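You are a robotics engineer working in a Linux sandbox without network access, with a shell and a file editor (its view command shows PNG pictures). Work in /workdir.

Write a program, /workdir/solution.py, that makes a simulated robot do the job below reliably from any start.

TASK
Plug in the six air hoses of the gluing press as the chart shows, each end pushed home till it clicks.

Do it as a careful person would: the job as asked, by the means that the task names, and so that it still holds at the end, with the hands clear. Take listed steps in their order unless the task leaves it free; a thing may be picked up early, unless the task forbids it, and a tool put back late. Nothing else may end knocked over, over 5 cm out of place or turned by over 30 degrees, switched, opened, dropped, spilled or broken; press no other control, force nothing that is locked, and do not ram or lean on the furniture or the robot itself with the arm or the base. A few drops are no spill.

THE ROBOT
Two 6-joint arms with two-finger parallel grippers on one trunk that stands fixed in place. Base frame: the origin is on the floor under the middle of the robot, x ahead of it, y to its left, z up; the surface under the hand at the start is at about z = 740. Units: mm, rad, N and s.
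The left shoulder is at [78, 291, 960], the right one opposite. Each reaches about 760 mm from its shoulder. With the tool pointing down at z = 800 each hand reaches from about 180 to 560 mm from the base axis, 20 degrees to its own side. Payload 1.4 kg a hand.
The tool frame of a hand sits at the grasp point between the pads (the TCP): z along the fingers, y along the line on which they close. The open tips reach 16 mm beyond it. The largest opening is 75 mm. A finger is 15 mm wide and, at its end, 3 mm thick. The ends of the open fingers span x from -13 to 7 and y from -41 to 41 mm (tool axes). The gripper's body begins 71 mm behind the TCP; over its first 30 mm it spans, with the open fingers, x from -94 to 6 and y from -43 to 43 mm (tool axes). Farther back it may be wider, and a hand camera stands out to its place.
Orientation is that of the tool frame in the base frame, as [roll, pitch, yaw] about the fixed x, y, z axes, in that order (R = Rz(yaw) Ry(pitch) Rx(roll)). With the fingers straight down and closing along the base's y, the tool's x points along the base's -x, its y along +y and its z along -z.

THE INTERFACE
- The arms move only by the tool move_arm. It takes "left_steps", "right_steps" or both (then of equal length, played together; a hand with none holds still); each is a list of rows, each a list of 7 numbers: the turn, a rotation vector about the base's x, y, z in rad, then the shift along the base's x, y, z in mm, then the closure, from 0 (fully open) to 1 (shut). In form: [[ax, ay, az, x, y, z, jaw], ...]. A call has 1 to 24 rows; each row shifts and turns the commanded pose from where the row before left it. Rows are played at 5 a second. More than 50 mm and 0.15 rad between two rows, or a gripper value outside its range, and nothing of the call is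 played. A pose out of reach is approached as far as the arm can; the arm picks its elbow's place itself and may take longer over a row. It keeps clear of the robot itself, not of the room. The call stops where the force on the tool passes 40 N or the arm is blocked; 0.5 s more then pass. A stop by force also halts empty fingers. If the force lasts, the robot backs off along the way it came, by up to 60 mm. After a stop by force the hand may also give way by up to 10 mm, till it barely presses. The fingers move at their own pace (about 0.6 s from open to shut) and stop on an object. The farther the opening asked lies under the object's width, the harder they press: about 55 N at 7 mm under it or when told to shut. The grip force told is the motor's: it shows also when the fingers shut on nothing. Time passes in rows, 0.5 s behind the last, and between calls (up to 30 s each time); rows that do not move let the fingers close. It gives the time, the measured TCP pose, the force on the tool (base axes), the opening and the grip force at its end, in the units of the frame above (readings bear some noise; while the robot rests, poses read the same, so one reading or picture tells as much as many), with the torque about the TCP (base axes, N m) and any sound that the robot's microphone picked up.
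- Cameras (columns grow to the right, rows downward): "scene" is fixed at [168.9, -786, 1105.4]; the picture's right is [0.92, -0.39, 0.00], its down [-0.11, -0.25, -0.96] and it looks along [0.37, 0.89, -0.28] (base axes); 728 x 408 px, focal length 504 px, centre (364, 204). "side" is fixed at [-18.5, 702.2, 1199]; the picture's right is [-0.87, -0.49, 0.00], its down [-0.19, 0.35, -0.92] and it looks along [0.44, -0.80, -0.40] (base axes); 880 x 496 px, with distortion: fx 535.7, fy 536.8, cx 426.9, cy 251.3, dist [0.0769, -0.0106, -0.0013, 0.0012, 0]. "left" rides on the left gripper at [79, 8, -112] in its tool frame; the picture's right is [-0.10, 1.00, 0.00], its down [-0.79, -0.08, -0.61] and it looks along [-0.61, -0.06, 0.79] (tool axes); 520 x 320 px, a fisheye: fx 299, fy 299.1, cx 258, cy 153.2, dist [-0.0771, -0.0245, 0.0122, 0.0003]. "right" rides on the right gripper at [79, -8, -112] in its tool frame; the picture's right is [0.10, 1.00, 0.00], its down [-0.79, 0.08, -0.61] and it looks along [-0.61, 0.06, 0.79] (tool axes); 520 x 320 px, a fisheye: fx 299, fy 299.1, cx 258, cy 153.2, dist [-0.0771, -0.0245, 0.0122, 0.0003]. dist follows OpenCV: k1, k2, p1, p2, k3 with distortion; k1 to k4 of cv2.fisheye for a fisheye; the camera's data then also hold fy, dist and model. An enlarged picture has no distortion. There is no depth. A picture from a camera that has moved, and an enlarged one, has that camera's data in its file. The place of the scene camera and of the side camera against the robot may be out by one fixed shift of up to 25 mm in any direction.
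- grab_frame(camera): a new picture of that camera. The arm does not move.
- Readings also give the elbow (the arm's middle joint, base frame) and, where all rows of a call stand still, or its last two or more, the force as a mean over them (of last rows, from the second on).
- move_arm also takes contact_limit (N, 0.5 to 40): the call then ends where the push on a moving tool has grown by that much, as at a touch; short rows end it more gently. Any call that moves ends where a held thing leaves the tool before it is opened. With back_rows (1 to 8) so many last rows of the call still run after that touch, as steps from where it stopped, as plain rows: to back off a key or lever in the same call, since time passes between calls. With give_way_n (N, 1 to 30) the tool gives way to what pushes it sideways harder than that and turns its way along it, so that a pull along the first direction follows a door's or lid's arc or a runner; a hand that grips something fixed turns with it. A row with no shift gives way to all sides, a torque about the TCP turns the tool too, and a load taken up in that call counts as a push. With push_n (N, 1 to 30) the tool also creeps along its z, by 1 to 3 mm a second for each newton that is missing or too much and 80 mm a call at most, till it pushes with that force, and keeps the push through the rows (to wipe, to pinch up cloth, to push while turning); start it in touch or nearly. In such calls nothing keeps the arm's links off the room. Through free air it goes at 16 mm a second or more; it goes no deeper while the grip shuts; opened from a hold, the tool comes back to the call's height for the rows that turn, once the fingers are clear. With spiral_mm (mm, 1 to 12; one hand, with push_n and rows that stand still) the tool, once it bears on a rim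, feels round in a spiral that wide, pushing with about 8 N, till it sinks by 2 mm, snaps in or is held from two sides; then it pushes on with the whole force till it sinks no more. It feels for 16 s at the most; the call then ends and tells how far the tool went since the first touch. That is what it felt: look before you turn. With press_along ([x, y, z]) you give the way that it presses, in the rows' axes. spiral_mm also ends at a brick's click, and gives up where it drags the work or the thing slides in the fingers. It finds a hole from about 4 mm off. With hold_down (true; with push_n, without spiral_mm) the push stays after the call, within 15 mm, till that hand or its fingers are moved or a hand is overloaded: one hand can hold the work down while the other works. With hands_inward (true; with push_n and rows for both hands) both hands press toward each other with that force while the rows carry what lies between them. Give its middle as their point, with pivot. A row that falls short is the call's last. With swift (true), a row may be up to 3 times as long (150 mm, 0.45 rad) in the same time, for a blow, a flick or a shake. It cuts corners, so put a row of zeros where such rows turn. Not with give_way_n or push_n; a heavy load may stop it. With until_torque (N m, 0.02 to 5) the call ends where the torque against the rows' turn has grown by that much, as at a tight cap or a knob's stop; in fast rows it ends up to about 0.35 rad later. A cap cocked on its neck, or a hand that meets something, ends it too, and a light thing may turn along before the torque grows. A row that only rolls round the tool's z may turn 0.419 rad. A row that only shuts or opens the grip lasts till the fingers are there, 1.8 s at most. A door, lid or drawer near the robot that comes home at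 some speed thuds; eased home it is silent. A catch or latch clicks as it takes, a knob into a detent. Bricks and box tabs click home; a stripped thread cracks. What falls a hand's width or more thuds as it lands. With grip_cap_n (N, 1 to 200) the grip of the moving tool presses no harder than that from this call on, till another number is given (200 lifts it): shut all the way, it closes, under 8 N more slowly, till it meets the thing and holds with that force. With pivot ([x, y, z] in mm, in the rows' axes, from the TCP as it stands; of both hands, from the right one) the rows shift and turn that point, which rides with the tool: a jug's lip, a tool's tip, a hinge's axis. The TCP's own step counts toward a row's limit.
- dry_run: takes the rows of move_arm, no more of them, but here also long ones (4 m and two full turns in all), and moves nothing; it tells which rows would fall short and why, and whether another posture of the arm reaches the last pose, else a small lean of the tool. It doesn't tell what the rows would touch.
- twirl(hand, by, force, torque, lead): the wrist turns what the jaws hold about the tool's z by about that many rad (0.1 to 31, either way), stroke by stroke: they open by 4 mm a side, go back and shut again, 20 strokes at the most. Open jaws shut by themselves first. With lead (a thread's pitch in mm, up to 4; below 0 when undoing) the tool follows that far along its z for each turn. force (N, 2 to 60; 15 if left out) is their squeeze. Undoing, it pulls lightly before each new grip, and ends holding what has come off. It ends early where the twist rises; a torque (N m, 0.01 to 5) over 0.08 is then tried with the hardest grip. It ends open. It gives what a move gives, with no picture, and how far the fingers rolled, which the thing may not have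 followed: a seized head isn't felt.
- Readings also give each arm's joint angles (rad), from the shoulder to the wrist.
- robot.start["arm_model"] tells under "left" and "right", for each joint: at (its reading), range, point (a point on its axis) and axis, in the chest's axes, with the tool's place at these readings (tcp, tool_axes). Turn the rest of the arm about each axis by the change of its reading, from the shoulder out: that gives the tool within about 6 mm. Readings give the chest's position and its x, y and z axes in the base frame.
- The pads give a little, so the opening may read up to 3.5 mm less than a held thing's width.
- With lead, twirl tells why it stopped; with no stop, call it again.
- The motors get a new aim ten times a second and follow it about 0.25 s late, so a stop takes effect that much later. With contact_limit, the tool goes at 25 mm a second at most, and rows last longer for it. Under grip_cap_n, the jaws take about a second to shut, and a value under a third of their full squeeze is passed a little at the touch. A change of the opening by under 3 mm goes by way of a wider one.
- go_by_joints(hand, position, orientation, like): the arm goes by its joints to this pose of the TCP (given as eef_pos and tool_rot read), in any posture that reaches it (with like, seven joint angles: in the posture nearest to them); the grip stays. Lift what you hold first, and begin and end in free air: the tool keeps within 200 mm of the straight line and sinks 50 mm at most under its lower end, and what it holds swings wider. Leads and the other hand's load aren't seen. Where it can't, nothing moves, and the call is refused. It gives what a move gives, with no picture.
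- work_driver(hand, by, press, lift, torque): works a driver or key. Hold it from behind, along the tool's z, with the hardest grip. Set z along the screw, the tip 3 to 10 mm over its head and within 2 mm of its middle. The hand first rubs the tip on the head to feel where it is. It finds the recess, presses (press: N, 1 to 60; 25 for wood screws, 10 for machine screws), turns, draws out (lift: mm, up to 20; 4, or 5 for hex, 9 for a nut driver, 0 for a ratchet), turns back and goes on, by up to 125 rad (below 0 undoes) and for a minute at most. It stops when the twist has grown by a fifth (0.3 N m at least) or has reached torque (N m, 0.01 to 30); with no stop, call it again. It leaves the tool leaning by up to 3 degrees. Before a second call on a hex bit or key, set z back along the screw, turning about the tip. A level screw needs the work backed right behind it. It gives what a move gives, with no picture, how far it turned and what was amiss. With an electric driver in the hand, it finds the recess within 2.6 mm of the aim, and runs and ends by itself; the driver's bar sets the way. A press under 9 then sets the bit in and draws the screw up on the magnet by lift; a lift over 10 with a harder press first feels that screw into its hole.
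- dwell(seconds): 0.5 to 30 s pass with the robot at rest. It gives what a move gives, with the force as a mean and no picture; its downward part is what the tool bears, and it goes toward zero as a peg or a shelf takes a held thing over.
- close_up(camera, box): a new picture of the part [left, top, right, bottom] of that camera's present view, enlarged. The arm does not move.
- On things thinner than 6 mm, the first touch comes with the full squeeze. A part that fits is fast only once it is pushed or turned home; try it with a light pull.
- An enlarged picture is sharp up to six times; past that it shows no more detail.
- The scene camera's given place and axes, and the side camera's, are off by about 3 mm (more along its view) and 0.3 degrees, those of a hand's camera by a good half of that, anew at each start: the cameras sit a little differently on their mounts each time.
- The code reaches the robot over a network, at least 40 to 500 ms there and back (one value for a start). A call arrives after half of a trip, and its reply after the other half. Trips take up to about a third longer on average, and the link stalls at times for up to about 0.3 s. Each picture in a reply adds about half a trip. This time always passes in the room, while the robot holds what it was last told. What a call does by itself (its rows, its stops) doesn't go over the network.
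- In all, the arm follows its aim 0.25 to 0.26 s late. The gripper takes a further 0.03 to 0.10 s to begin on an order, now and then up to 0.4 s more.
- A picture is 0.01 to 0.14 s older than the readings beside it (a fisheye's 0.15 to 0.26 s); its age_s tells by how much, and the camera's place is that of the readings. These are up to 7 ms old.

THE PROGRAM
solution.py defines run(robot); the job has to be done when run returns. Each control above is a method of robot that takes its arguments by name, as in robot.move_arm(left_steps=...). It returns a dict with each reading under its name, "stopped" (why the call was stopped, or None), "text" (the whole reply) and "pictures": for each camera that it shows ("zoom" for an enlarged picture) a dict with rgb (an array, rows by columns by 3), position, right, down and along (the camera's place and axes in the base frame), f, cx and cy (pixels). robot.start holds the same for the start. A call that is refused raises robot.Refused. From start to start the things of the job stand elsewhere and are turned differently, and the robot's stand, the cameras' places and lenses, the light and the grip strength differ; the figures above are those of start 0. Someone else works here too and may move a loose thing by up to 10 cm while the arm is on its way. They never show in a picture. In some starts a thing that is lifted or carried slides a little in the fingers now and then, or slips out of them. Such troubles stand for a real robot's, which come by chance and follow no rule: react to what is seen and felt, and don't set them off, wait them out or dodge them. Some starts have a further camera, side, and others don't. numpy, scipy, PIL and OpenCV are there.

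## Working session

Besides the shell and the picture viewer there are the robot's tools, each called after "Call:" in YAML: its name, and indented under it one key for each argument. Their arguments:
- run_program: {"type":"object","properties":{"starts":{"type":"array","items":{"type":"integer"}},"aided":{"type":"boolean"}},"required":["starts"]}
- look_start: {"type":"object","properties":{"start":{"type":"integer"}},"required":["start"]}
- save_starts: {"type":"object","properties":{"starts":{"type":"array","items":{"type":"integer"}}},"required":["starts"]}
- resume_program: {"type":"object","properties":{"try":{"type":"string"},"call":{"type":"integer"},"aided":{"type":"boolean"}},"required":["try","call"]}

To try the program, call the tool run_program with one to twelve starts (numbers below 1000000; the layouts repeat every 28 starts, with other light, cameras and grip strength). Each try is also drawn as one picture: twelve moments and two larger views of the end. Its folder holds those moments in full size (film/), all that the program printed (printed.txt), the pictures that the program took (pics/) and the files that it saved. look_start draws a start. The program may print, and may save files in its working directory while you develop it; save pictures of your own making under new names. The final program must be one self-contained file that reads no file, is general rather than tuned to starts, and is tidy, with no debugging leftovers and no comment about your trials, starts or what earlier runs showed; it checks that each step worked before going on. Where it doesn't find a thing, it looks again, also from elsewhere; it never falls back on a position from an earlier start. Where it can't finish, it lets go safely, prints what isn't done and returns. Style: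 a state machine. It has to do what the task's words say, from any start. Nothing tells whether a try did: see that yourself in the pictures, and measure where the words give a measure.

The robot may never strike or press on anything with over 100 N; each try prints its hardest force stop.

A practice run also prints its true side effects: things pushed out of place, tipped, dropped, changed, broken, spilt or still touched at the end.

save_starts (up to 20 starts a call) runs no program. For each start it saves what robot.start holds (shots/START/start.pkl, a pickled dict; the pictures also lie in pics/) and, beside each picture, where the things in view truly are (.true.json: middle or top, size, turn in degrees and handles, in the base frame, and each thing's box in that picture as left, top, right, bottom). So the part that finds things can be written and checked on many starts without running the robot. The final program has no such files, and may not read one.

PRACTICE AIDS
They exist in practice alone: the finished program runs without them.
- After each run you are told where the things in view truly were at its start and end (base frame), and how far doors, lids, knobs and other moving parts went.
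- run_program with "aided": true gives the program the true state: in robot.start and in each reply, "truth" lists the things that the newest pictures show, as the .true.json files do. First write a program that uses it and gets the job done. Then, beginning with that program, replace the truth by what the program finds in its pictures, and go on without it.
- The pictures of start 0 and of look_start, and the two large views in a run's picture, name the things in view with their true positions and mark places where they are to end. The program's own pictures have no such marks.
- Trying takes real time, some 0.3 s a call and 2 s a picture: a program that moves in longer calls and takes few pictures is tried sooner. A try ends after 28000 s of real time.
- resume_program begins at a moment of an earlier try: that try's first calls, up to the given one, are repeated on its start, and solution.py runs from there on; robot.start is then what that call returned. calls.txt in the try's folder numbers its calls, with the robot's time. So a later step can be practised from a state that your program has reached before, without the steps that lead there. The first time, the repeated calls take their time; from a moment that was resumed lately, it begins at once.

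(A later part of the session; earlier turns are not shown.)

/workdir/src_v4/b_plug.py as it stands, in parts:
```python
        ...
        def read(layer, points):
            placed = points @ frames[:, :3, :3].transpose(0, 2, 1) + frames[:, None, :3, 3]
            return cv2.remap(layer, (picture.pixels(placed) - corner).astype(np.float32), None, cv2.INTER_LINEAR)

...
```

```bash
cd /workdir; sed -n 1,250p src/d_job.py
```

```text
# The chart, in the order of work. The hoses that change sides come last, when the others can't be dragged along.
CHART = {"black": ("valve 6", "vacuum in"), "blue": ("valve 1", "regulator out"),
         "green": ("valve 3", "left clamp open"), "white": ("valve 4", "right clamp open"),
         "red": ("valve 2", "left clamp shut"), "yellow": ("valve 5", "right clamp shut")}
COLOUR_AT = {port: colour for colour, ports in CHART.items() for port in ports}
LEANS = LEAN, _, BACK_LEAN = np.radians([40, 20, -10])
TRAVEL_Z, HANGING_Z = 100.0, 490.0
# A lifted hose is laid down along this line: plugs between the two middle valves, its bight curving to one side.
LAYING_LINE = np.array([(-100.0, 0), (-165, 0), (-230, 10), (-278, 60), (-285, 130)])
LAYING_TURN = np.radians([0, 0, 10, 40, 55])
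ATTEMPTS, LIFTS, INSPECTIONS = 26, 4, 6
Grasp = namedtuple("Grasp", "hold lean flip")
PUSHING = Grasp(SLEEVE_HOLD, LEAN, 0.0)
Loose = namedtuple("Loose", "frame score clutter view")


def ahead(frame, by):
    return frame @ pose(position=by * X)


def raised(frame, by):
    return pose(position=by * Z) @ frame


def grip_on(plug, grasp=PUSHING):
    """The tool's pose with its fingertips round a plug or its hose, as deep as the plug's underside."""
    axes = tool_axes(grasp.flip, grasp.lean)
    depth = 16 + 6 * np.tan(grasp.lean) - RADIUS / np.cos(grasp.lean)
    return plug @ pose(axes, grasp.hold.along * X - depth * axes[:, 2])


def at_port(port, x, aside=0.0, rise=0.0):
    return pose(position=[x, PORTS[port] + aside, PORT_Z + rise])


def facing(x, y, z, lean):
    return pose(tool_axes(0, lean), [x, y, z])


def above(grip):
    """The tool's pose for a close look before a grip."""
    return raised(grip @ pose(position=-15 * Z), 40)


def can_take(hand, plug, grasp=PUSHING):
    return hand.can_reach(grip_on(plug, grasp)) and hand.can_reach(above(grip_on(plug, grasp)), leeway=12)


def vantage(x, y):
    """The tool's pose that shows a place on the bench between the open fingers."""
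    return facing(np.clip(x - 90, -275, -150), y, 185, 0.1)


def dangling(hand, x, y, z, turned=0.0):
    """The tool's pose with a hose hanging down on both sides of its fingers; the higher, the more it must lean."""
    return pose(turn(-0.0037 * max(z - 100, 0) * Y) @ tool_axes(hand.side * (turned - np.pi / 2), 0), [x, y, z])


def way_up(hand, place):
    x, y = place[:2, 3]
    return [dangling(hand, x + forward, y, z) for forward, z in ((0, 190), (20, 340), (45, HANGING_Z))]


def way_down(hand, length):
    """The tool's poses that lay a hanging hose down like a rope."""
    run = np.r_[0, np.cumsum(np.linalg.norm(np.diff(LAYING_LINE, axis=0), axis=1))]
    heights = np.interp(run, [0, run[-1]], [length, 28])
    return [dangling(hand, x, -hand.side * y, z, turned) for (x, y), z, turned in zip(LAYING_LINE, heights, LAYING_TURN)]


class Job:
    """The state machine: each state is a method that returns the next one."""

    def __init__(self, robot):
        survey = Survey()
        self.robot = robot
        self.hands = [Hand(robot, name, survey) for name in ("left", "right")]
        self.hand = self.hands[0]
        self.plugged, self.freed = set(), set()
        self.hints = {colour: [] for colour in CHART}
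        self.lifted_at = {colour: [] for colour in CHART}
        self.attempts, self.snags, self.searches = Counter(), Counter(), Counter()
        self.relays, self.holds_tried, self.doubts = Counter(), Counter(), Counter()
        self.inspections = self.misses = 0
        self.colour = self.port = self.found = self.loose = None
        self.plug = self.grasp = self.errand = self.spot = self.hanging = self.held = self.aimed = None

    def run(self):
        state, refusals = self.get_bearings, 0
        while state:
            try:
                state = state()
            except self.robot.Refused as refusal:
                print(f"A call was refused: {refusal}")
                refusals += 1
                state = self.let_go if refusals < 8 else None
        for port in PORTS:
            if port not in self.plugged:
                print(f"Not done: the {COLOUR_AT[port]} hose is not plugged into {port}.")

    # ---- helpers

    def open_ports(self, colour):
        return sorted(set(CHART[colour]) - self.plugged, key=PORTS.get)

    @property
    def side(self):
        """The side of the press that the hose belongs on."""
        return np.sign(PORTS[CHART[self.colour][0]])

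    @property
    def gently(self):
        """Options for a move with a hose in tow; the pull allowed grows when it keeps catching."""
        return {"contact_limit": min(12 + 3 * self.snags[self.colour], 27)}

    def holding(self):
        return self.grasp.hold.thinnest < self.hand.gap < self.grasp.hold.thickest

    def park(self, hand):
        if hand.tool[1, 3] * hand.side < 370 or hand.tool[2, 3] < 200:
            hand.get_to(facing(-250, 400 * hand.side, 220, 0.2), 150)

    def use(self, hand):
        self.park(self.hands[hand.side > 0])
        self.hand = hand
        return hand

    def look_at(self, x, y):
        """A picture of the bench round a place, by the hand in use if that is near enough."""
        near_enough = y * self.hand.side > -70 and self.hand.can_reach(vantage(x, y), leeway=10)
        hand = self.use(self.hand if near_enough else self.hands[int(y < 0)])
        hand.set_gap(WIDE)
        hand.get_to(vantage(x, y), TRAVEL_Z)
        return hand.look()

    def examine(self, plug):
        """A plug of the last view, checked in an enlarged picture; None if it isn't one."""
        picture = self.hand.zoom(apply(plug, MIDDLE), 48)
        fit = fit_either_way(picture, self.colour, plug, [0, 0, .1, 2.5, 2, 0])
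        if convincing(fit, 1.05 if self.searches[self.colour] % 2 else 1.25):
            return Loose(fit.frame, fit.score, clutter(picture, self.colour, fit.frame), self.hand.view)

    def trapped(self):
        """Whether the hose lies on the wrong side, within the bow of a plugged one, or partly out of sight."""
        spans = [sorted(map(PORTS.get, ports)) for colour, ports in CHART.items() if not self.open_ports(colour)]
        ys = [loose.frame[1, 3] for loose in self.found]
        return (len(ys) < 2 or any(self.side * y < -110 for y in ys)
                or any(low + 15 < y < high - 15 for low, high in spans for y in ys))

    def pusher(self, port, loose):
        """The hand that can take a plug straight to a port; None if it is hemmed in, hard to grip or out of reach."""
        relays = self.relays[port]
        if loose.clutter[SLEEVE_HOLD] > 30 * 2 ** relays or self.holds_tried[port, "sleeve"] > relays + 1:
            return None
        hands = [hand for hand in self.hands if PORTS[port] * hand.side > -60 and can_take(hand, loose.frame)]
        return max(hands, key=lambda hand: hand.side * (PORTS[port] + 2 * loose.frame[1, 3]), default=None)

    def withdraw(self):
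        """Opens the fingers a little and draws them back and up."""
        hand = self.hand
        hand.grip(max(hand.gap + 9, 15))
        back = raised(hand.tool @ pose(position=-20 * Z), 10)
        hand.go(back, raised(back, 40))

    # ---- states

    def get_bearings(self):
        """Each hand looks over its half of the bench, which places the press and the plugs."""
        for y in (230, 90, -90, -230):
            picture = self.look_at(-130, y)
            for colour, plugs in self.hints.items():
                plugs += [plug for plug in find_plugs(picture, colour) if all(apart(plug, other) > 20 for other in plugs)]
        return self.choose_hose

    def choose_hose(self):
        """Takes the next hose with a loose end; one that gives trouble is put off."""
        colours = [colour for colour in CHART if self.open_ports(colour) and self.attempts[colour] < ATTEMPTS]
        if not colours:
            return self.inspect
        self.colour = min(colours, key=lambda colour: 2 * self.attempts[colour] // ATTEMPTS)
        self.attempts[self.colour] += 1
        return self.find_ends

    def find_ends(self):
        """Looks for the hose's loose plugs: first where they were seen last, then elsewhere."""
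        ports = self.open_ports(self.colour)
        centre = np.median([plug[:2, 3] for plug in self.hints[self.colour]] or [(-110, PORTS[ports[0]])], axis=0)
        elsewhere = sorted(product((-80, -210), (340, 200, 60, -60, -200, -340)),
                           key=lambda place: np.linalg.norm(place - centre))
        found = []
        for count, place in enumerate([centre] + elsewhere):
            for plug in find_plugs(self.look_at(*place), self.colour):
                if all(apart(plug, other.frame) > 12 for other in found):
                    found += filter(None, [self.examine(plug)])
            if len(found) >= len(ports) or (found and count >= 3):
                break
        self.found = sorted(sorted(found, key=lambda loose: -loose.score)[:len(ports)], key=lambda loose: loose.frame[1, 3])
        if found:
            self.hints[self.colour] = [loose.frame for loose in self.found]
        return self.choose_end

    def choose_end(self):
        """A plug that can go straight to a port goes first. Of two, it is the one with the longer way, so that the
        hose doesn't come to lie on its own other plug."""
        ports = self.open_ports(self.colour)
        middle = np.mean([loose.frame[1, 3] for loose in self.found] or [0])
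        self.port = max(ports, key=lambda port: abs(PORTS[port] - middle))
        may_lift = len(ports) == 2 and len(self.lifted_at[self.colour]) < LIFTS
        if may_lift and (not self.found or (self.colour not in self.freed and self.trapped())):
            return self.plan_lift
        if not self.found:
            self.searches[self.colour] += 1
            self.attempts[self.colour] += 2
            return self.inspect if self.searches[self.colour] % 2 else self.plan_fishing
        order = -1 if self.port == ports[-1] else 1
        ports, plugs = ports[::order], self.found[::order]
        for pair in [*zip(ports, plugs), *zip(ports[::-1], plugs)]:
            if self.pusher(*pair):
                self.port, self.loose = pair
                return self.plan
        self.loose = plugs[0]
        return self.plan_lift if may_lift and self.relays[self.port] >= 3 else self.plan_relay

    def plan(self):
        """Sends a clear plug straight to its port, if a hand reaches both."""
        hand = self.pusher(self.port, self.loose)
        if not hand:
            return self.plan_relay
        self.use(hand)
        self.plug, self.grasp, self.errand = self.loose.frame, PUSHING, self.carry
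        return self.hover

    def plan_relay(self):
        """A plug that is hemmed in or out of reach is first moved to a free spot, by itself or by its hose."""
        plug = self.loose.frame
        options = [(area + 12 * (hold is NUT_HOLD), plug, hold) for hold, area in self.loose.clutter.items()]
        for place, _ in find_hoses(self.loose.view, self.colour):
            way = apply(plug, CONE * X) - place[:3, 3]
            if place[:3, 0] @ way < 0:
                place = place @ pose(turn(np.pi * Z))
            length = np.linalg.norm(way) - CONE
            if 42 < length < 120 and min(place[:3, 0] @ unit(way), plug[:3, 0] @ unit(way)) > 0.85:
                options.append((15 + 0.25 * length, ahead(place, length), HOSE_HOLD._replace(along=-length)))
        options.sort(key=lambda option: option[0] + 60 * self.holds_tried[self.port, option[2].part])
        return self.choose_way([option[1:] for option in options], plug[:2, 3])

    def plan_fishing(self):
        """A plug that doesn't show is drawn into view by its hose, taken far from the end that is plugged in."""
```

```bash
cd /workdir; sed -n 250,500p src/d_job.py
```

```text
        """A plug that doesn't show is drawn into view by its hose, taken far from the end that is plugged in."""
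        port_y = PORTS[next(port for port in CHART[self.colour] if port != self.port)]
        places = [place for aside in (-130, 0, 130) for place, _ in
                  find_hoses(self.look_at(-190, np.clip(port_y + aside, -380, 380)), self.colour)]
        places.sort(key=lambda place: -np.hypot(place[0, 3], place[1, 3] - port_y))
        options = [(ahead(place, 100), HOSE_HOLD._replace(along=-100.0)) for place in places[:15]]
        return self.choose_way(options, (-100, (port_y + PORTS[self.port]) / 2))

    def choose_way(self, options, place):
        """Chooses a hand, a grasp and a free spot near a place, from where the plug can go to its port."""
        near = np.array([np.clip(place[0], -140, -110), self.side * np.clip(self.side * place[1], 10, 350)])
        spots = free_spots(self.look_at(*near), near, self.side)
        movers = sorted(self.hands, key=lambda hand: -hand.side * place[1])
        ways = [(plug, Grasp(hold, lean, flip), hand) for plug, hold in options
                for lean, flip, hand in product(LEANS[::-1] if hold.part == "hose" else LEANS, (0.0, np.pi), movers)]
        ways = list(islice((way for way in ways if can_take(way[2], *way[:2])), 16))
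        for heading, (plug, grasp, hand), spot in product((0, 0.5, -0.5, 1.0, -1.0, 1.6, -1.6), ways, spots):
            if can_take(hand, lying(*spot, heading), grasp):
                self.use(hand)
                self.plug, self.grasp, self.spot, self.errand = plug, grasp, lying(*spot, heading), self.relay
                return self.hover
        return self.choose_hose

    def plan_lift(self):
        """Chooses a clear place to lift the hose by: far from its plugs, and behind the hoses that are plugged in."""
        plugs = self.hints[self.colour] or [lying(-100, 0, 0)]
        tried, places = self.lifted_at[self.colour], []
        middle = np.mean([apply(plug, -140 * X)[1] for plug in plugs])

        def length_to(place):
            return min(min(np.linalg.norm(apply(plug, STEM * X) - place[:3, 3]) for plug in plugs), TIP_TO_TIP / 2)

        def merit(place, shown):
            return (length_to(place) - 1.5 * max(place[0, 3] + 260, 0) + 40 * shown
                    - 100 * sum(apart(place, other) < 35 for other in tried))

        for aside in (0, -110, 110):
            places += find_hoses(self.look_at(-190, np.clip(middle + aside, -380, 380)), self.colour)
            if any(merit(*place) > 130 for place in places):
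                break
        places.sort(key=lambda place: -merit(*place))
        lifters = sorted(self.hands, key=lambda hand: hand.side * self.side)
        for (place, _), hand, flip in product(places[:20], lifters, (0.0, np.pi)):
            grasp = Grasp(HOSE_HOLD, BACK_LEAN, flip)
            if (length_to(place) > 50 and -2.0 < hand.side * heading_of(grip_on(place, grasp)) < 1.2 and can_take(hand, place, grasp)
                    and all(hand.can_reach(goal, leeway=40) for goal in way_up(hand, place))):
                self.use(hand)
                self.plug, self.grasp, self.errand = place, grasp, self.lift
                self.hanging = TIP_TO_TIP - max(length_to(place), 120)
                return self.hover
        tried.append(plugs[0])
        return self.choose_end

    def hover(self):
        """Looks again from close by at what is to be gripped, in case it has been moved."""
        hand, hold = self.hand, self.grasp.hold
        hand.set_gap(NARROW + 10)
        if not hand.get_to(above(grip_on(self.plug, self.grasp)), TRAVEL_Z):
            return self.choose_hose
        picture = hand.look()
        if hold.part == "hose":
            seen = hose_near(picture, self.colour, ahead(self.plug, hold.along))
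            seen = None if seen is None else ahead(seen, -hold.along)
        elif self.plug[2, 3] > PORT_Z - 5:
            seen = self.plug
        else:
            fit = fit_lying(hand.zoom(apply(self.plug, MIDDLE), 40), self.colour, self.plug)
            seen = fit.frame if convincing(fit) else None
        if seen is None:
            self.doubts[self.colour] += 1
            return self.choose_hose if self.doubts[self.colour] % 3 else self.pick_up
        if hand.can_reach(grip_on(seen, self.grasp), leeway=8):
            self.plug = seen
        return self.pick_up

    def pick_up(self):
        """Grips, and draws the plug back so that a hose that lies on its front slides off."""
        hand, hold = self.hand, self.grasp.hold
        goal = grip_on(self.plug, self.grasp)
        self.holds_tried[self.port, hold.part] += 1
        hand.set_gap(hold.opening)
        if not hand.go(raised(goal, 30), raised(goal, 16), pace=15):
            return self.choose_hose
        hand.settle(raised(goal, 16))
        hand.touch_down(goal[2, 3] - (7 if apply(self.plug, hold.along * X)[2] < RADIUS + 2 else 1))
        hand.grip(SHUT)
        if not self.holding():
            self.withdraw()
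            return self.choose_hose
        short = apply(inv(self.plug), goal[:3, 3]) - apply(inv(self.plug), hand.tool[:3, 3])
        self.held = inv(goal) @ self.plug @ pose(position=short * [1, 0, 1])
        self.hints[self.colour] = [plug for plug in self.hints[self.colour] if apart(plug, self.plug) > 20]
        drawn = pose(position=max(hold.along - STEM, -54) * unit(self.plug[:3, 0] * [1, 1, 0])) @ hand.tool
        hand.go(raised(drawn, 5), raised(drawn, 35), pace=15)
        self.misses = 0
        return self.errand

    def relay(self):
        """Lays the plug down on the chosen spot so that the hose trails straight behind it."""
        self.relays[self.port] += 1
        hanging = max(CONE - self.grasp.hold.along, 0)
        over = raised(ahead(self.spot, min(hanging - 50, 20)) @ inv(self.held), 25 + hanging)
        if not (self.hand.travel(over, 70 + hanging, **self.gently)
                and self.hand.go(raised(self.spot @ inv(self.held), 10), **self.gently)):
            self.snags[self.colour] += 1
        return self.let_go

    def let_go(self):
        """Sets down what the fingers hold."""
        hand = self.hand
        if self.held is not None:
            plug = hand.tool @ self.held
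            if self.holding():
                plug = lying(min(plug[0, 3], -60), plug[1, 3], heading_of(plug))
                goal = plug @ inv(self.held)
                if hand.tool[2, 3] > goal[2, 3] + 25 or hand.tool[0, 3] > goal[0, 3] + 10:
                    hand.go(raised(goal, min(hand.tool[2, 3] - goal[2, 3], 100)), raised(goal, 20), pace=20)
                hand.touch_down(goal[2, 3] - 3)
            self.hints[self.colour].append(plug)
            self.held = None
            self.withdraw()
        return self.choose_hose

    def lift(self):
        """Draws the hose up from under the others till it hangs free; where it catches, it gives slack and tries
        again from the side."""
        hand, catches = self.hand, 0
        self.lifted_at[self.colour].append(self.plug)
        self.relays.clear()
        self.holds_tried.clear()
        path = way_up(hand, self.plug) + [dangling(hand, *LAYING_LINE[0], HANGING_Z)]
        while path and self.holding():
            if hand.go(path[0], **self.gently) and np.linalg.norm((hand.kept_clear(path[0]) - hand.tool)[:3, 3]) < 14:
                path.pop(0)
                continue
            catches += 1
            if catches > 3:
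                self.snags[self.colour] += 1
                hand.go(dangling(hand, *self.plug[:2, 3], 150), pace=20)
                return self.let_go
            x, y, z = hand.tool[:3, 3]
            hand.go(dangling(hand, x, y, max(z - 70, 50)), dangling(hand, x, y + 40 * (-1) ** catches, max(z - 50, 60)))
        return self.let_go if path else self.lay_down

    def lay_down(self):
        """Lays the hanging hose on top of the others."""
        hand = self.hand
        hand.rest(2)
        self.hints[self.colour] = [lying(-140, 0, 0)]
        self.freed.add(self.colour)
        if not hand.go(*way_down(hand, self.hanging), pace=14):
            return self.let_go
        self.held = None
        self.withdraw()
        hand.go(dangling(hand, -235, -60 * hand.side, 130, 0.8))
        return self.choose_hose

    def carry(self):
        """Brings the plug before its port; a long way is taken high, so that the hose sweeps nothing along."""
        hand, goal = self.hand, at_port(self.port, -45, rise=8) @ inv(self.held)
        height = np.clip(0.6 * abs(goal[1, 3] - hand.tool[1, 3]), 70, 150)
        if hand.travel(goal, height, **self.gently) and self.holding():
            return self.line_up
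        self.snags[self.colour] += self.holding()
        return self.let_go

    def line_up(self):
        """Measures how the plug sits in the fingers; one that sits badly is laid down and taken anew."""
        hand = self.hand
        if not (hand.go(at_port(self.port, -29, rise=1) @ inv(self.held)) and self.holding()):
            return self.let_go
        hand.look()
        expected = hand.tool @ self.held
        fit = fit_plug(hand.zoom(apply(expected, MIDDLE), 22), self.colour, expected, [.25, .04, .02, 1.5, 1.5, 2.5])
        tilt = (inv(expected) @ fit.frame)[2, 0]
        if self.misses >= 3 or ((abs(tilt) > 0.13 or fit.brass < 0.08) and self.relays[self.port] < 3):
            return self.take_anew
        tip = apply(fit.frame, MIDDLE) + (STEM * X - MIDDLE) @ expected[:3, :3].T + 26 * (tilt - np.clip(tilt, -.05, .05)) * Z
        self.aimed = ahead(inv(hand.tool) @ pose(expected[:3, :3], tip), -STEM)
        return self.push

    def take_anew(self):
        near = np.array([-110, PORTS[self.port]])
        self.hand.go(at_port(self.port, -50, rise=20) @ inv(self.held))
        self.hand.travel(vantage(*near) @ pose(turn(0.3 * Y)), TRAVEL_Z, **self.gently)
        self.spot = lying(*free_spots(self.hand.look(), near, self.side)[0], 0)
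        return self.relay

    def push(self):
        """Steers the plug along the port's axis in short steps, making up for the arm's give, till it clicks."""
        hand = self.hand
        start, forward = hand.told, hand.survey.press()[:3, 0]
        aside, rise = (0.0, 0.8, -0.8)[self.misses], 1.0
        commanded, depth = np.zeros(6), (hand.tool @ self.aimed)[0, 3]
        for count in range(18):
            step = step_to(hand.told, hand.reading_for(at_port(self.port, depth, aside, rise) @ inv(self.aimed)))
            step *= 0.55 if count and depth < -14 else 0.9
            step[3:] += 4.5 * forward
            commanded += step
            went_on = hand.play([step / 2] * 2)
            lag = commanded - step_to(start, hand.told)
            clicked = "snap" in hand.heard or "click" in hand.heard
            depth, _, height = (hand.tool @ self.aimed)[:3, 3]
            missed = depth < -10 and (lag[3:] @ forward > 17 or (depth > -16 and height < PORT_Z - 3.5))
            if clicked or missed or not went_on or lag[3:] @ forward > 40:
                break
        if went_on:
            hand.play([-lag / 4] * 4)
        if clicked:
            self.plugged.add(self.port)
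            self.held = None
            self.withdraw()
            return self.choose_hose
        self.misses += 1
        hand.go(pose(position=-22 * X) @ hand.tool, pace=10)
        return self.line_up

    def inspect(self):
        """Checks every port: a plug that stands out is pushed in anew, one that is missing is fetched again."""
        self.inspections += 1
        proud = []
        ports = list(PORTS)[::self.hand.side]
        for group in (ports[first:first + 3] for first in range(0, 12, 3)):
            view = self.look_at(-60, np.mean([PORTS[port] for port in group]))
            for port in group:
                picture = self.hand.zoom(apply(at_port(port, HOME_X - 1), MIDDLE), 32)
                fit = max((fit_plug(picture, COLOUR_AT[port], at_port(port, x), [.25, .01, .01, 2, .7, .5]) for x in (-2, -8)),
                          key=lambda fit: fit.score)
                if convincing(fit) and fit.frame[0, 3] > HOME_X - 1.8:
                    self.plugged.add(port)
                    continue
                if port in self.plugged:
                    self.plugged.remove(port)
                    self.hints[COLOUR_AT[port]] = []
                if convincing(fit):
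                    proud.append((port, Loose(at_port(port, fit.frame[0, 3]), fit.score, {SLEEVE_HOLD: 0}, view)))
        if self.inspections >= INSPECTIONS:
            return self.finish
        if proud:
            self.port, self.loose = proud[0]
            self.colour = COLOUR_AT[self.port]
            return self.plan
        unfinished = any(self.open_ports(colour) and self.attempts[colour] < ATTEMPTS for colour in CHART)
        return self.choose_hose if unfinished else self.finish

    def finish(self):
        self.park(self.hand)


def run(robot):
    Job(robot).run()
```

```bash
cd /workdir; cat t_push.py; cat src/x_exp.py | head -50; ls runs | tail -30; cat mock.py | head -80
```

```text
from recs import *
for d in sys.argv[1:]:
    P,F=load(d); L=open(d+'/log.txt').read().split('\n'); fits=[f for f in F if f['state']=='line_up']
    for i,l in enumerate(L):
        m=re.match(r'PUSH (.*) (\w+) try \d+ t=\d+ n=(\d+)',l)
        if not m: continue
        f=[f for f in fits if f['n']<=int(m[3])][-1]; r=P[f['n']]; fr=f['fit'][0]
        T=[np.array(t['centre'])-[536,-10,740] for t in r['truth'] or [] if t['name']==f['colour']+' hose plug']
        c=apply(fr,-8.5*X); T=[t for t in T if np.linalg.norm(t-c)<12]
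        off=(T[0] if T else c)-r['tool'][:3,3]+[8.5,-PORTS[m[1]],-32]
        rows=[]; snap=False
        for k in L[i-1:]:
            if k is l: continue
            if not k.startswith('   '): break
            rows.append(np.array(re.search(r'at \[(.*?)\]',k)[1].split(),float)+off)
            if 'snap' in k: snap=True; break
        if not snap or os.environ.get('ALL'): print(d[-2:],m[3].rjust(3),r['hand'][0],m[2][:3],'T' if T else 'e','OK ' if snap else 'MISS',len(rows)-1,' '.join('(%.0f %.1f %.1f)'%tuple(v) for v in rows[:4]),'end %.1f'%rows[-1][0] if snap else '')

def _shot(job):
    for c in ('scene','side'):
        if c in job.hand.robot.start['pictures']:
            r=job.hand.robot.grab_frame(camera=c)
            cv2.imwrite('x_%s_%03d.png'%(c,_S['n']),r['pictures'][c]['rgb'][:,:,::-1])
    note('  shot',_S['n'],truths(job.colour))
def _carry(self):
    hand=self.hand
    if self.port in ('valve 2','valve 5'):
        y0=hand.tool[1,3]; py=PORTS[self.port]
        def P(x,y,z,lean): return pose(tool_axes(0,np.radians(lean)),[x,y,z])
        hand.go(raised(hand.tool,60),P(-150,y0,250,60),pace=25); _shot(self)
        hand.go(P(-150,y0,480,90),pace=25); _shot(self)
        hand.go(P(-110,0,480,90),pace=20); hand.robot.dwell(seconds=2); _shot(self)
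        hand.go(P(-110,0,380,80),pace=15); _shot(self)
        hand.go(P(-160,py/2,260,65),pace=15); _shot(self)
        hand.go(P(-130,py,130,45),pace=15); _shot(self)
        hand.go(at_port(self.port, -40, 10) @ inv(self.held),pace=15); _shot(self)
    else:
        hand.travel(at_port(self.port, -40, 10) @ inv(self.held), CARRY_Z, pace=25)
    self.misses=0
    return self.line_up
_carry.__name__='carry'
Job.carry=_carry
_init=Job.__init__
def _i(self,robot):
    _init(self,robot); self.open_ports=['valve 2','left clamp shut','valve 5','right clamp shut']
Job.__init__=_i
_fp=Job.find_plug
def find_plug(self):
    r=_fp(self)
    if self.port in ('valve 2','valve 5') and self.loose[self.colour]:
        self.plug=max(self.loose[self.colour],key=lambda p:abs(p[1,3]))
    return r
Job.find_plug=find_plug
def plan(self):
    self.spot, self.grasp = None, (LEAN, 0.0)
    self.use(self.hands[int(self.port in('valve 2','right clamp shut'))])
    return self.hover if self.hand.can_reach(grip_on(self.plug)) else self.choose_end
Job.plan=plan
def finish(self):
    self.look_at(-150,-100); self.look_at(-150,100); self.park(self.hand)
Job.finish=finish
ATTEMPTS=1
014_start68
014_start74
014_start76
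014_start78
014_start79
015_start23
016_start102
016_start104
016_start106
016_start107
016_start110
016_start84
016_start86
016_start89
016_start91
016_start93
016_start96
016_start98
017_start113
017_start114
017_start115
017_start116
017_start118
017_start120
017_start121
017_start122
017_start123
017_start124
017_start125
017_start132
"Kinematic stand-in for the robot, to smoke-test the state machine."
import sys,os,pickle,numpy as np,copy
seed=int(sys.argv[1]) if len(sys.argv)>1 else 0; wild=float(sys.argv[2]) if len(sys.argv)>2 else 0
os.makedirs('/workdir/tmp/mock',exist_ok=True); os.chdir('/workdir/tmp/mock')
G={}; src=open('/workdir/final.py').read(); exec(compile(src,'/workdir/final.py','exec'),G); globals().update({k:v for k,v in G.items() if not k.startswith('__')})
rng=np.random.default_rng(seed)
W=Survey().press()
PL=[dict(c=c,f=lying(rng.uniform(-170,-40),y+d,rng.uniform(-.6,.6)+(rng.uniform(-3,3) if rng.random()<wild else 0)),port=None) for c,y in dict(yellow=300,blue=190,green=60,black=-50,red=-190,white=-290).items() for d in(-26,26)]
class R:
    class Refused(Exception): pass
    def __init__(s):
        s.start=pickle.load(open('/workdir/shots/0/start.pkl','rb')); s.st=dict(s.start); s.t=0; s.held={}; s.high=False
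        s.h={n:Hand(s,n,Survey()) for n in('left','right')}
    def move_arm(s,contact_limit=None,**kw):
        (k,rows),=kw.items(); n=k[:-6]; h=s.h[n]; f=h.told; assert 1<=len(rows)<=24; st=s.st=dict(s.st,stopped=None,pictures={}); st.pop('heard',None)
        for r in rows:
            assert np.linalg.norm(r[:3])<=.15 and np.linalg.norm(r[3:6])<=50 and 0<=r[6]<=1,r
            f=nudge(f,np.array(r[:6])); q,ok=h.chain.solve(f@inv(h.slack),h.angles); h.angles=q
            if not ok: print('unreachable',n,G['_S']['state'],G['_S']['n'],'h%.0f'%np.degrees(heading_of(f)),np.round(q,1))
            T=h.tool
            if h.overlap(T)>16: print('body',n,G['_S']['state'],G['_S']['n'],round(h.overlap(T)))
            if contact_limit and apply(T,FINGER)[:,2].min()<0: st['stopped']='touch'; break
            if n in s.held:
                p,rel=s.held[n]; p['f']=T@rel; s.high=s.high or T[2,3]>480
                if s.g>10 and p['f'][0,3]>-2 and not p['port']: p['port']=min(PORTS,key=lambda k:abs(PORTS[k]-p['f'][1,3])); st['heard']='snap'
        gap=75*(1-r[6]); T=h.tool
        if gap<10 and n not in s.held:
            for p in PL:
                for a,g in[(-18,14.4),(-2,15)]+[(-a,3) for a in range(45,260,5)]:
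                    if n not in s.held and np.linalg.norm(apply(p['f'],a*X)-apply(T,[0,0,10]))<8 and rng.random()>wild/3: s.held[n]=(p,inv(T)@p['f']); s.g=g; p['port']=None
        if n in s.held and (gap>s.g or rng.random()<wild/20):
            p,_=s.held.pop(n); p['f']=at_port(p['port'],-1.5) if p['port'] else lying(min(p['f'][0,3],-25),p['f'][1,3],heading_of(p['f']))
            if s.high:
                for k,q in enumerate(q for q in PL if q['c']==p['c']): q['f']=lying(-130-k*rng.uniform(0,130),70*k-35,rng.uniform(-.3,.3))
            s.high=False
        a=np.zeros(7); a[Chain.USED]=h.angles; s.t+=.2*len(rows)+.9
        st.update({n+'_eef_pos':f[:3,3],n+'_tool_rot':Rotation.from_matrix(f[:3,:3]).as_euler('xyz'),n+'_joint angles':a,n+'_finger_gap':s.g if n in s.held else gap,'time_s':s.t}); h.take(st)
        return st
    def dwell(s,seconds): return s.st
    def grab_frame(s,camera): return dict(s.st,pictures={camera:s.start['pictures'].get(camera)})
    def close_up(s,camera,box):
        assert 0<=box[0]<box[2]<=520 and 0<=box[1]<box[3]<=320,box
        return dict(s.st,pictures={'zoom':dict(s.start['pictures'][camera],model=None)})
G['sight_press']=lambda *a:None
G['bench_colour']=lambda p:np.array([120.,120,120])
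G['find_plugs']=lambda p,c,*a,**k:[q['f'] for q in PL if q['c']==c and not q['port'] and p.inside(p.pixels(q['f'][:3,3]),40)]
def _fit(p,c,f,*a,**k):
    q=min((q for q in PL if q['c']==c),key=lambda q:apart(q['f'],f)); ok=apart(q['f'],f)<12
    return Fit(q['f'] if ok else f,*(np.array([1.5,.7,.6,.5,.05])*ok))
G['fit_plug']=_fit
G['clutter']=lambda *a:{h:100*(rng.random()<wild)*rng.random() for h in (SLEEVE_HOLD,NUT_HOLD)}
G['find_hoses']=lambda p,c,**k:[(f if f[0,0]>0 else f@pose(turn(np.pi*Z)),.8) for q in PL if q['c']==c and not q['port'] for a in range(50,250,10) for f in [ahead(q['f'],-a)] if p.inside(p.pixels(f[:3,3]),15) and -330<f[0,3]<-40]
exec(open('/workdir/src/z_dev.py').read(),G)
if os.environ.get('X'): exec(open('/workdir/src/x_exp.py').read(),G)
r=R(); G['run'](r); print('t',round(r.t),[(p['c'],p['port']) for p in PL if COLOUR_AT.get(p['port'])!=p['c']])
```

```bash
cd /workdir; grep -n -A32 -m1 "^CARRY" runs/017_start113/log.txt | cut -c1-200; cat seq.py
```

```text
60:CARRY vacuum in black try 1 t=67 n=28 
61-   29 72s r 5 [  0.4  -0.2  -2.9  43.6 -57.1   0.1] at [ -70.7 -172.    50.1] F [ 0.8 -1.1  1.7] gap 14.3   
62-LINE_UP vacuum in black try 1 t=72 n=29 
63-   30 73s r 1 [ 0.3 -0.1  0.2 17.2 -0.1 -7.8] at [ -54.  -172.5   41.9] F [-2.4 -1.1  0.9] gap 14.3   
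64-  look 32 right sighted True offset [-0.   0.1 -0.1  0.6  0.5  0.2]
65-  fit 33 black (-29.5 -172.3 31.9 h-0 p-0) -> (-25.2 -172.6 32.5 h-0 p1) [134  36  33  62  46] 
66-PUSH vacuum in black try 1 t=74 n=33 
67-   34 76s r 2 [ 0.2 -0.3  0.3  4.5  0.4  0.5] at [ -47.5 -171.8   42.7] F [-0.6  0.5  1. ] gap 14.3   
68-   35 77s r 2 [-0.1  0.2  0.1  4.5  0.1 -0.5] at [ -42.3 -170.6   43.3] F [-2.5 -0.9 -0.4] gap 14.3   
69-   36 78s r 2 [-0.2  0.6 -0.1  4.6 -0.9 -1.3] at [ -37.9 -171.5   40.9] F [-2.5 -0.9  0.8] gap 14.3   
70-   37 79s r 2 [ 0.1 -0.  -0.2  4.5 -0.2  0.9] at [ -36.1 -172.    40.7] F [-4.6 -0.5  2. ] gap 14.3   
71-   38 80s r 2 [ 0.1 -0.7 -0.1  4.4  0.3  1. ] at [ -34.6 -172.    40.8] F [-5.2 -0.4  2.5] gap 14.3   
72-   39 81s r 2 [ 0.  -0.8 -0.1  4.4  0.3  0.9] at [ -31.9 -172.    40.5] F [-4.4  0.8  5.4] gap 14.3   
73-   40 82s r 2 [-0.  -0.5 -0.1  4.4  0.3  1.2] at [ -30.6 -171.9   40.6] F [-10.3  -0.9   6.6] gap 14.3   
74-   41 83s r 2 [ 0.3 -0.8 -0.1  4.4  0.2  1.1] at [ -29.5 -172.3   40.4] F [-12.5  -1.1   8. ] gap 14.3   
75-   42 84s r 2 [ 0.3 -1.1 -0.1  4.3  0.6  1.3] at [ -28.6 -172.1   40.2] F [-13.5  -1.6   9.6] gap 14.3   
76-   43 85s r 2 [ 0.1 -0.8 -0.1  4.4  0.4  1.5] at [ -24.6 -172.    40. ] F [-12.7  -1.2   8.8] gap 14.3 snap  
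77-   44 87s r 4 [ -0.6   4.1   0.8 -15.   -1.6  -8. ] at [ -25.5 -172.2   40. ] F [-8.   1.5  6.9] gap 14.3   
78-   45 89s r 1 [0. 0. 0. 0. 0. 0.] at [ -25.9 -171.7   40.4] F [0.3 0.4 0.4] gap 23.4   
79-   46 90s r 3 [ -0.    0.   -0.  -12.5   0.   65.4] at [ -36.3 -170.6  104.4] F [ 0.7 -0.7 -0.7] gap 23.4   
80-CHOOSE_HOSE vacuum in black try 1 t=90 n=46 
81-FIND_ENDS vacuum in black try 2 t=90 n=46 
82-   47 93s r 8 [  -0.5   34.9   -0.9 -114.3  113.2   82.7] at [-146.1  -58.2  186.6] F [-1.6 -0.8 -0.1] gap 74.9   
83-  look 49 right sighted True offset [ 0.  -0.  -0.  -0.2 -0.1  0.2]
84-  found 49 black (-59.6 -57.0 7.0 h3 p0) (-33.9 -260.3 7.0 h-12 p0) (-128.1 -216.7 7.0 h-40 p0) (-39.3 -206.3 7.0 h-16 p0) 
85-  fit 50 black (-59.6 -57.0 7.0 h3 p0) -> (-59.0 -56.8 7.0 h3 p0) [162  91  92  42  26] 
86-  clutter [0, 0]
87-  fit 51 black (-33.9 -260.3 7.0 h-12 p0) -> (-34.0 -264.1 7.0 h10 p0) [103  13  73  48  40] 
88-  fit 52 black (-128.1 -216.7 7.0 h-40 p0) -> (-128.2 -216.3 7.0 h-36 p0) [74 23 67 20 21] 
89-  fit 53 black (-39.3 -206.3 7.0 h-16 p0) -> (-41.3 -207.0 7.0 h-17 p0) [80 31 66 21 20] 
90-CHOOSE_END vacuum in black try 2 t=94 n=53 
91-PLAN valve 6 black try 2 t=94 n=53 
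92-HOVER valve 6 black try 2 t=94 n=53 sleeve -18 lean 40 flip 0 right (-59.0 -56.8 7.0 h3 p0) carry
import sys,re
for d in sys.argv[1:]:
    print('==',d); line=''
    for l in open(d+'/log.txt'):
        m=re.match(r'([A-Z_]+) (.*) (\w+) try (\d+) t=(\d+) n=(\d+)',l)
        if m:
            st=m[1]
            if st=='CHOOSE_HOSE': 
                line=line.replace('  ',' ')
                if line and (not line.endswith('find_ends choose_end plan hover pick_up carry line_up push*') or '-v' in sys.argv): print(re.sub(r'hover(\S*) pick_up',r'grip\1',line.replace('find_ends choose_end ','')))
                line=''; continue
            if not line: line=f'{m[3]} #{m[4]} t{m[5]} n{m[6]}:'
            line+=' '+st.lower()+('('+l.split('n='+m[6])[1].split()[0]+')' if st=='HOVER' and ' sleeve' not in l else '')
        elif 'snap' in l and l.startswith('   '): line+='*'
        elif l.startswith('   ') and 'SHORT' in l and not line.endswith(('push','push*')): line+='<'
        elif l.startswith('   ') and 'stopped' in l and not line.endswith(('pick_up','let_go')): line+='!'
        if l.startswith('   ') and ' pop' in l: line+='POP'
        if 0: pass
        elif l.startswith(('END','TIME')): print(line,'\n',l.strip()[:110])
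```

```bash
cd /workdir; cat > t_lu.py <<'E'
import sys,re,numpy as np
rows=[]
for d in sys.argv[1:]:
    L=open(d+'/log.txt').read().split('\n')
    for i,l in enumerate(L):
        if not l.startswith('LINE_UP'): continue
        blk=[]
        j=i+1
        while j<len(L) and L[j].startswith(' '): blk.append(L[j]); j+=1
        f=[b for b in blk if b.startswith('  fit')]
        if not f: continue
        gap=float(re.search(r'gap ([\d.]+)',blk[0])[1]); F=np.array(re.search(r'F \[(.*?)\]',blk[0])[1].split(),float)
        a,b=[np.array(re.sub('[hp]','',x).split(),float) for x in re.findall(r'\((.*?)\)',f[0])[:2]]
        sc=np.array(re.search(r'\[(.*?)\]',f[0])[1].split(),int)
        nxt=L[j].split()[0]; k=j+1; snap=False; n=0
        while k<len(L) and L[k].startswith(' '): snap|='snap' in L[k]; k+=1; n+=1
        rows.append((d[-7:],l.split()[-5],l.split()[-1],gap,np.linalg.norm(F),(b-a).round(1),sc,nxt,snap,n))
g=np.array([r[3] for r in rows]); ok=np.array([r[8] for r in rows])
print(len(rows),ok.sum(),'gap pct ok',np.percentile(g[ok],[0,1,5,50,95,100]))
print('F ok',np.percentile([r[4] for r in rows if r[8]],[50,90,99,100]))
for r in rows:
    if not r[8] or r[3]<13.6 or r[4]>5.5: print(*r[:4],'F%.1f'%r[4],*r[5:])
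E
python3 t_lu.py runs/016_* runs/017_*
```

```text
Traceback (most recent call last):
  File "/workdir/t_lu.py", line 12, in <module>
    gap=float(re.search(r'gap ([\d.]+)',blk[0])[1]); F=np.array(re.search(r'F \[(.*?)\]',blk[0])[1].split(),float)
              ~~~~~~~~~~~~~~~~~~~~~~~~~~~~~~~~~^^^
TypeError: 'NoneType' object is not subscriptable
```

```bash
cd /workdir; sed -i "s/gap (\[\\\\d.\]+)',blk\[0\])\[1\])/gap (-?[\\\\d.]+)',blk[0])[1])/" t_lu.py; sed -i "s/        if not f: continue/        if not f or 'gap' not in blk[0]: continue/" t_lu.py; python3 t_lu.py runs/016_* runs/017_*
```

```text
167 149 gap pct ok [12.6  12.7  13.58 14.5  14.76 14.9 ]
F ok [2.61916017 3.33015303 4.111994   4.66583326]
tart115 yellow n=523 14.5 F9.1 [ 2.9  2.1 -1.2  4.  -5. ] [138  56  28  55  14] PUSH False 7
tart115 yellow n=534 14.6 F12.7 [ 4.3  2.1 -0.4  1.  -2. ] [171  83  63  55  12] PUSH False 2
tart118 green n=254 12.9 F2.5 [ 2.6 -0.9  4.   2.   6. ] [147  80  48  48  13] PUSH True 17
tart118 yellow n=531 12.6 F3.1 [ 3.6  2.3 -1.7  3.  -4. ] [170  88  78  52  20] PUSH True 15
tart121 red n=401 13.5 F1.9 [ 2.6  0.2 -0.2  0.   0. ] [158  83  40  54  18] PUSH True 14
tart121 yellow n=462 12.8 F2.9 [ 3.2  0.4 -1.5  2.  -5. ] [187  87  81  59  18] PUSH True 16
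tart121 yellow n=498 12.6 F3.2 [ 0.8  0.6 -1.8  1.   3. ] [176  90  90  53  31] PUSH False 18
tart121 yellow n=520 12.6 F2.5 [ 1.2  0.6 -2.1  1.   2. ] [173  92  86  53  34] PUSH False 17
tart121 yellow n=541 12.6 F3.1 [ 0.5  0.5 -1.9  1.   2. ] [178  91  87  54  32] PUSH False 19
tart121 yellow n=564 12.6 F3.5 [ 0.4  0.5 -1.8  1.   2. ] [177  89  89  53  31] TAKE_ANEW False 3
tart123 black n=61 14.6 F3.5 [-0.3  2.   0.8  1.   3. ] [87 58 40 33 46] PUSH False 9
tart123 black n=74 14.6 F0.9 [-0.4 -0.2 -2.2 -2.   1. ] [81 82  5 32 46] TAKE_ANEW False 3
tart123 red n=370 12.8 F2.7 [ 2.2 -0.1  2.   1.   2. ] [166  86  39  57  15] PUSH True 14
tart123 yellow n=463 12.9 F3.4 [ 3.9  4.  -0.2 -0.   0. ] [167  83  56  57  19] PUSH True 13
tart125 black n=59 14.6 F3.9 [ 4.3  2.7  0.9  1.  -0. ] [108  34  33  53  53] PUSH False 8
tart125 black n=71 14.5 F2.9 [4.7 2.4 1.2 2.  0. ] [114  33  35  53  38] PUSH False 8
tart125 black n=83 14.6 F2.4 [4.4 2.1 1.5 1.  1. ] [112  39  31  54  55] PUSH False 17
tart125 black n=104 14.5 F2.5 [4.5 1.6 2.5 0.  4. ] [119  34  36  56  42] TAKE_ANEW False 3
tart125 green n=280 12.7 F2.5 [ 3.9 -1.7  1.5 -1.  -3. ] [143  79  38  50  21] PUSH True 13
tart125 red n=401 13.8 F1.2 [ 2.2 -1.3  0.6  0.  -0. ] [93 80  4 41 57] TAKE_ANEW False 3
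tart125 red n=429 12.7 F1.6 [ 1.9 -1.5  0.4  1.   1. ] [155  84  37  54  19] PUSH True 15
tart125 yellow n=632 14.3 F4.7 [-1.3  2.4 -1.   0.   2. ] [111  45  38  40  14] PUSH False 8
tart125 yellow n=644 14.3 F2.9 [-0.3  2.6 -1.3  2.   1. ] [125  44  59  41  14] PUSH False 9
tart125 yellow n=657 14.3 F3.8 [-0.4  2.6 -1.3  1.   2. ] [126  44  59  42  14] PUSH False 11
tart125 yellow n=672 14.0 F3.8 [3.9 1.9 2.7 0.  1. ] [118  43  17  49   9] TAKE_ANEW False 3
tart132 white n=315 14.6 F3.5 [-0.1  0.5  0.9  0.   9. ] [133  29  56  51   8] TAKE_ANEW False 3
```

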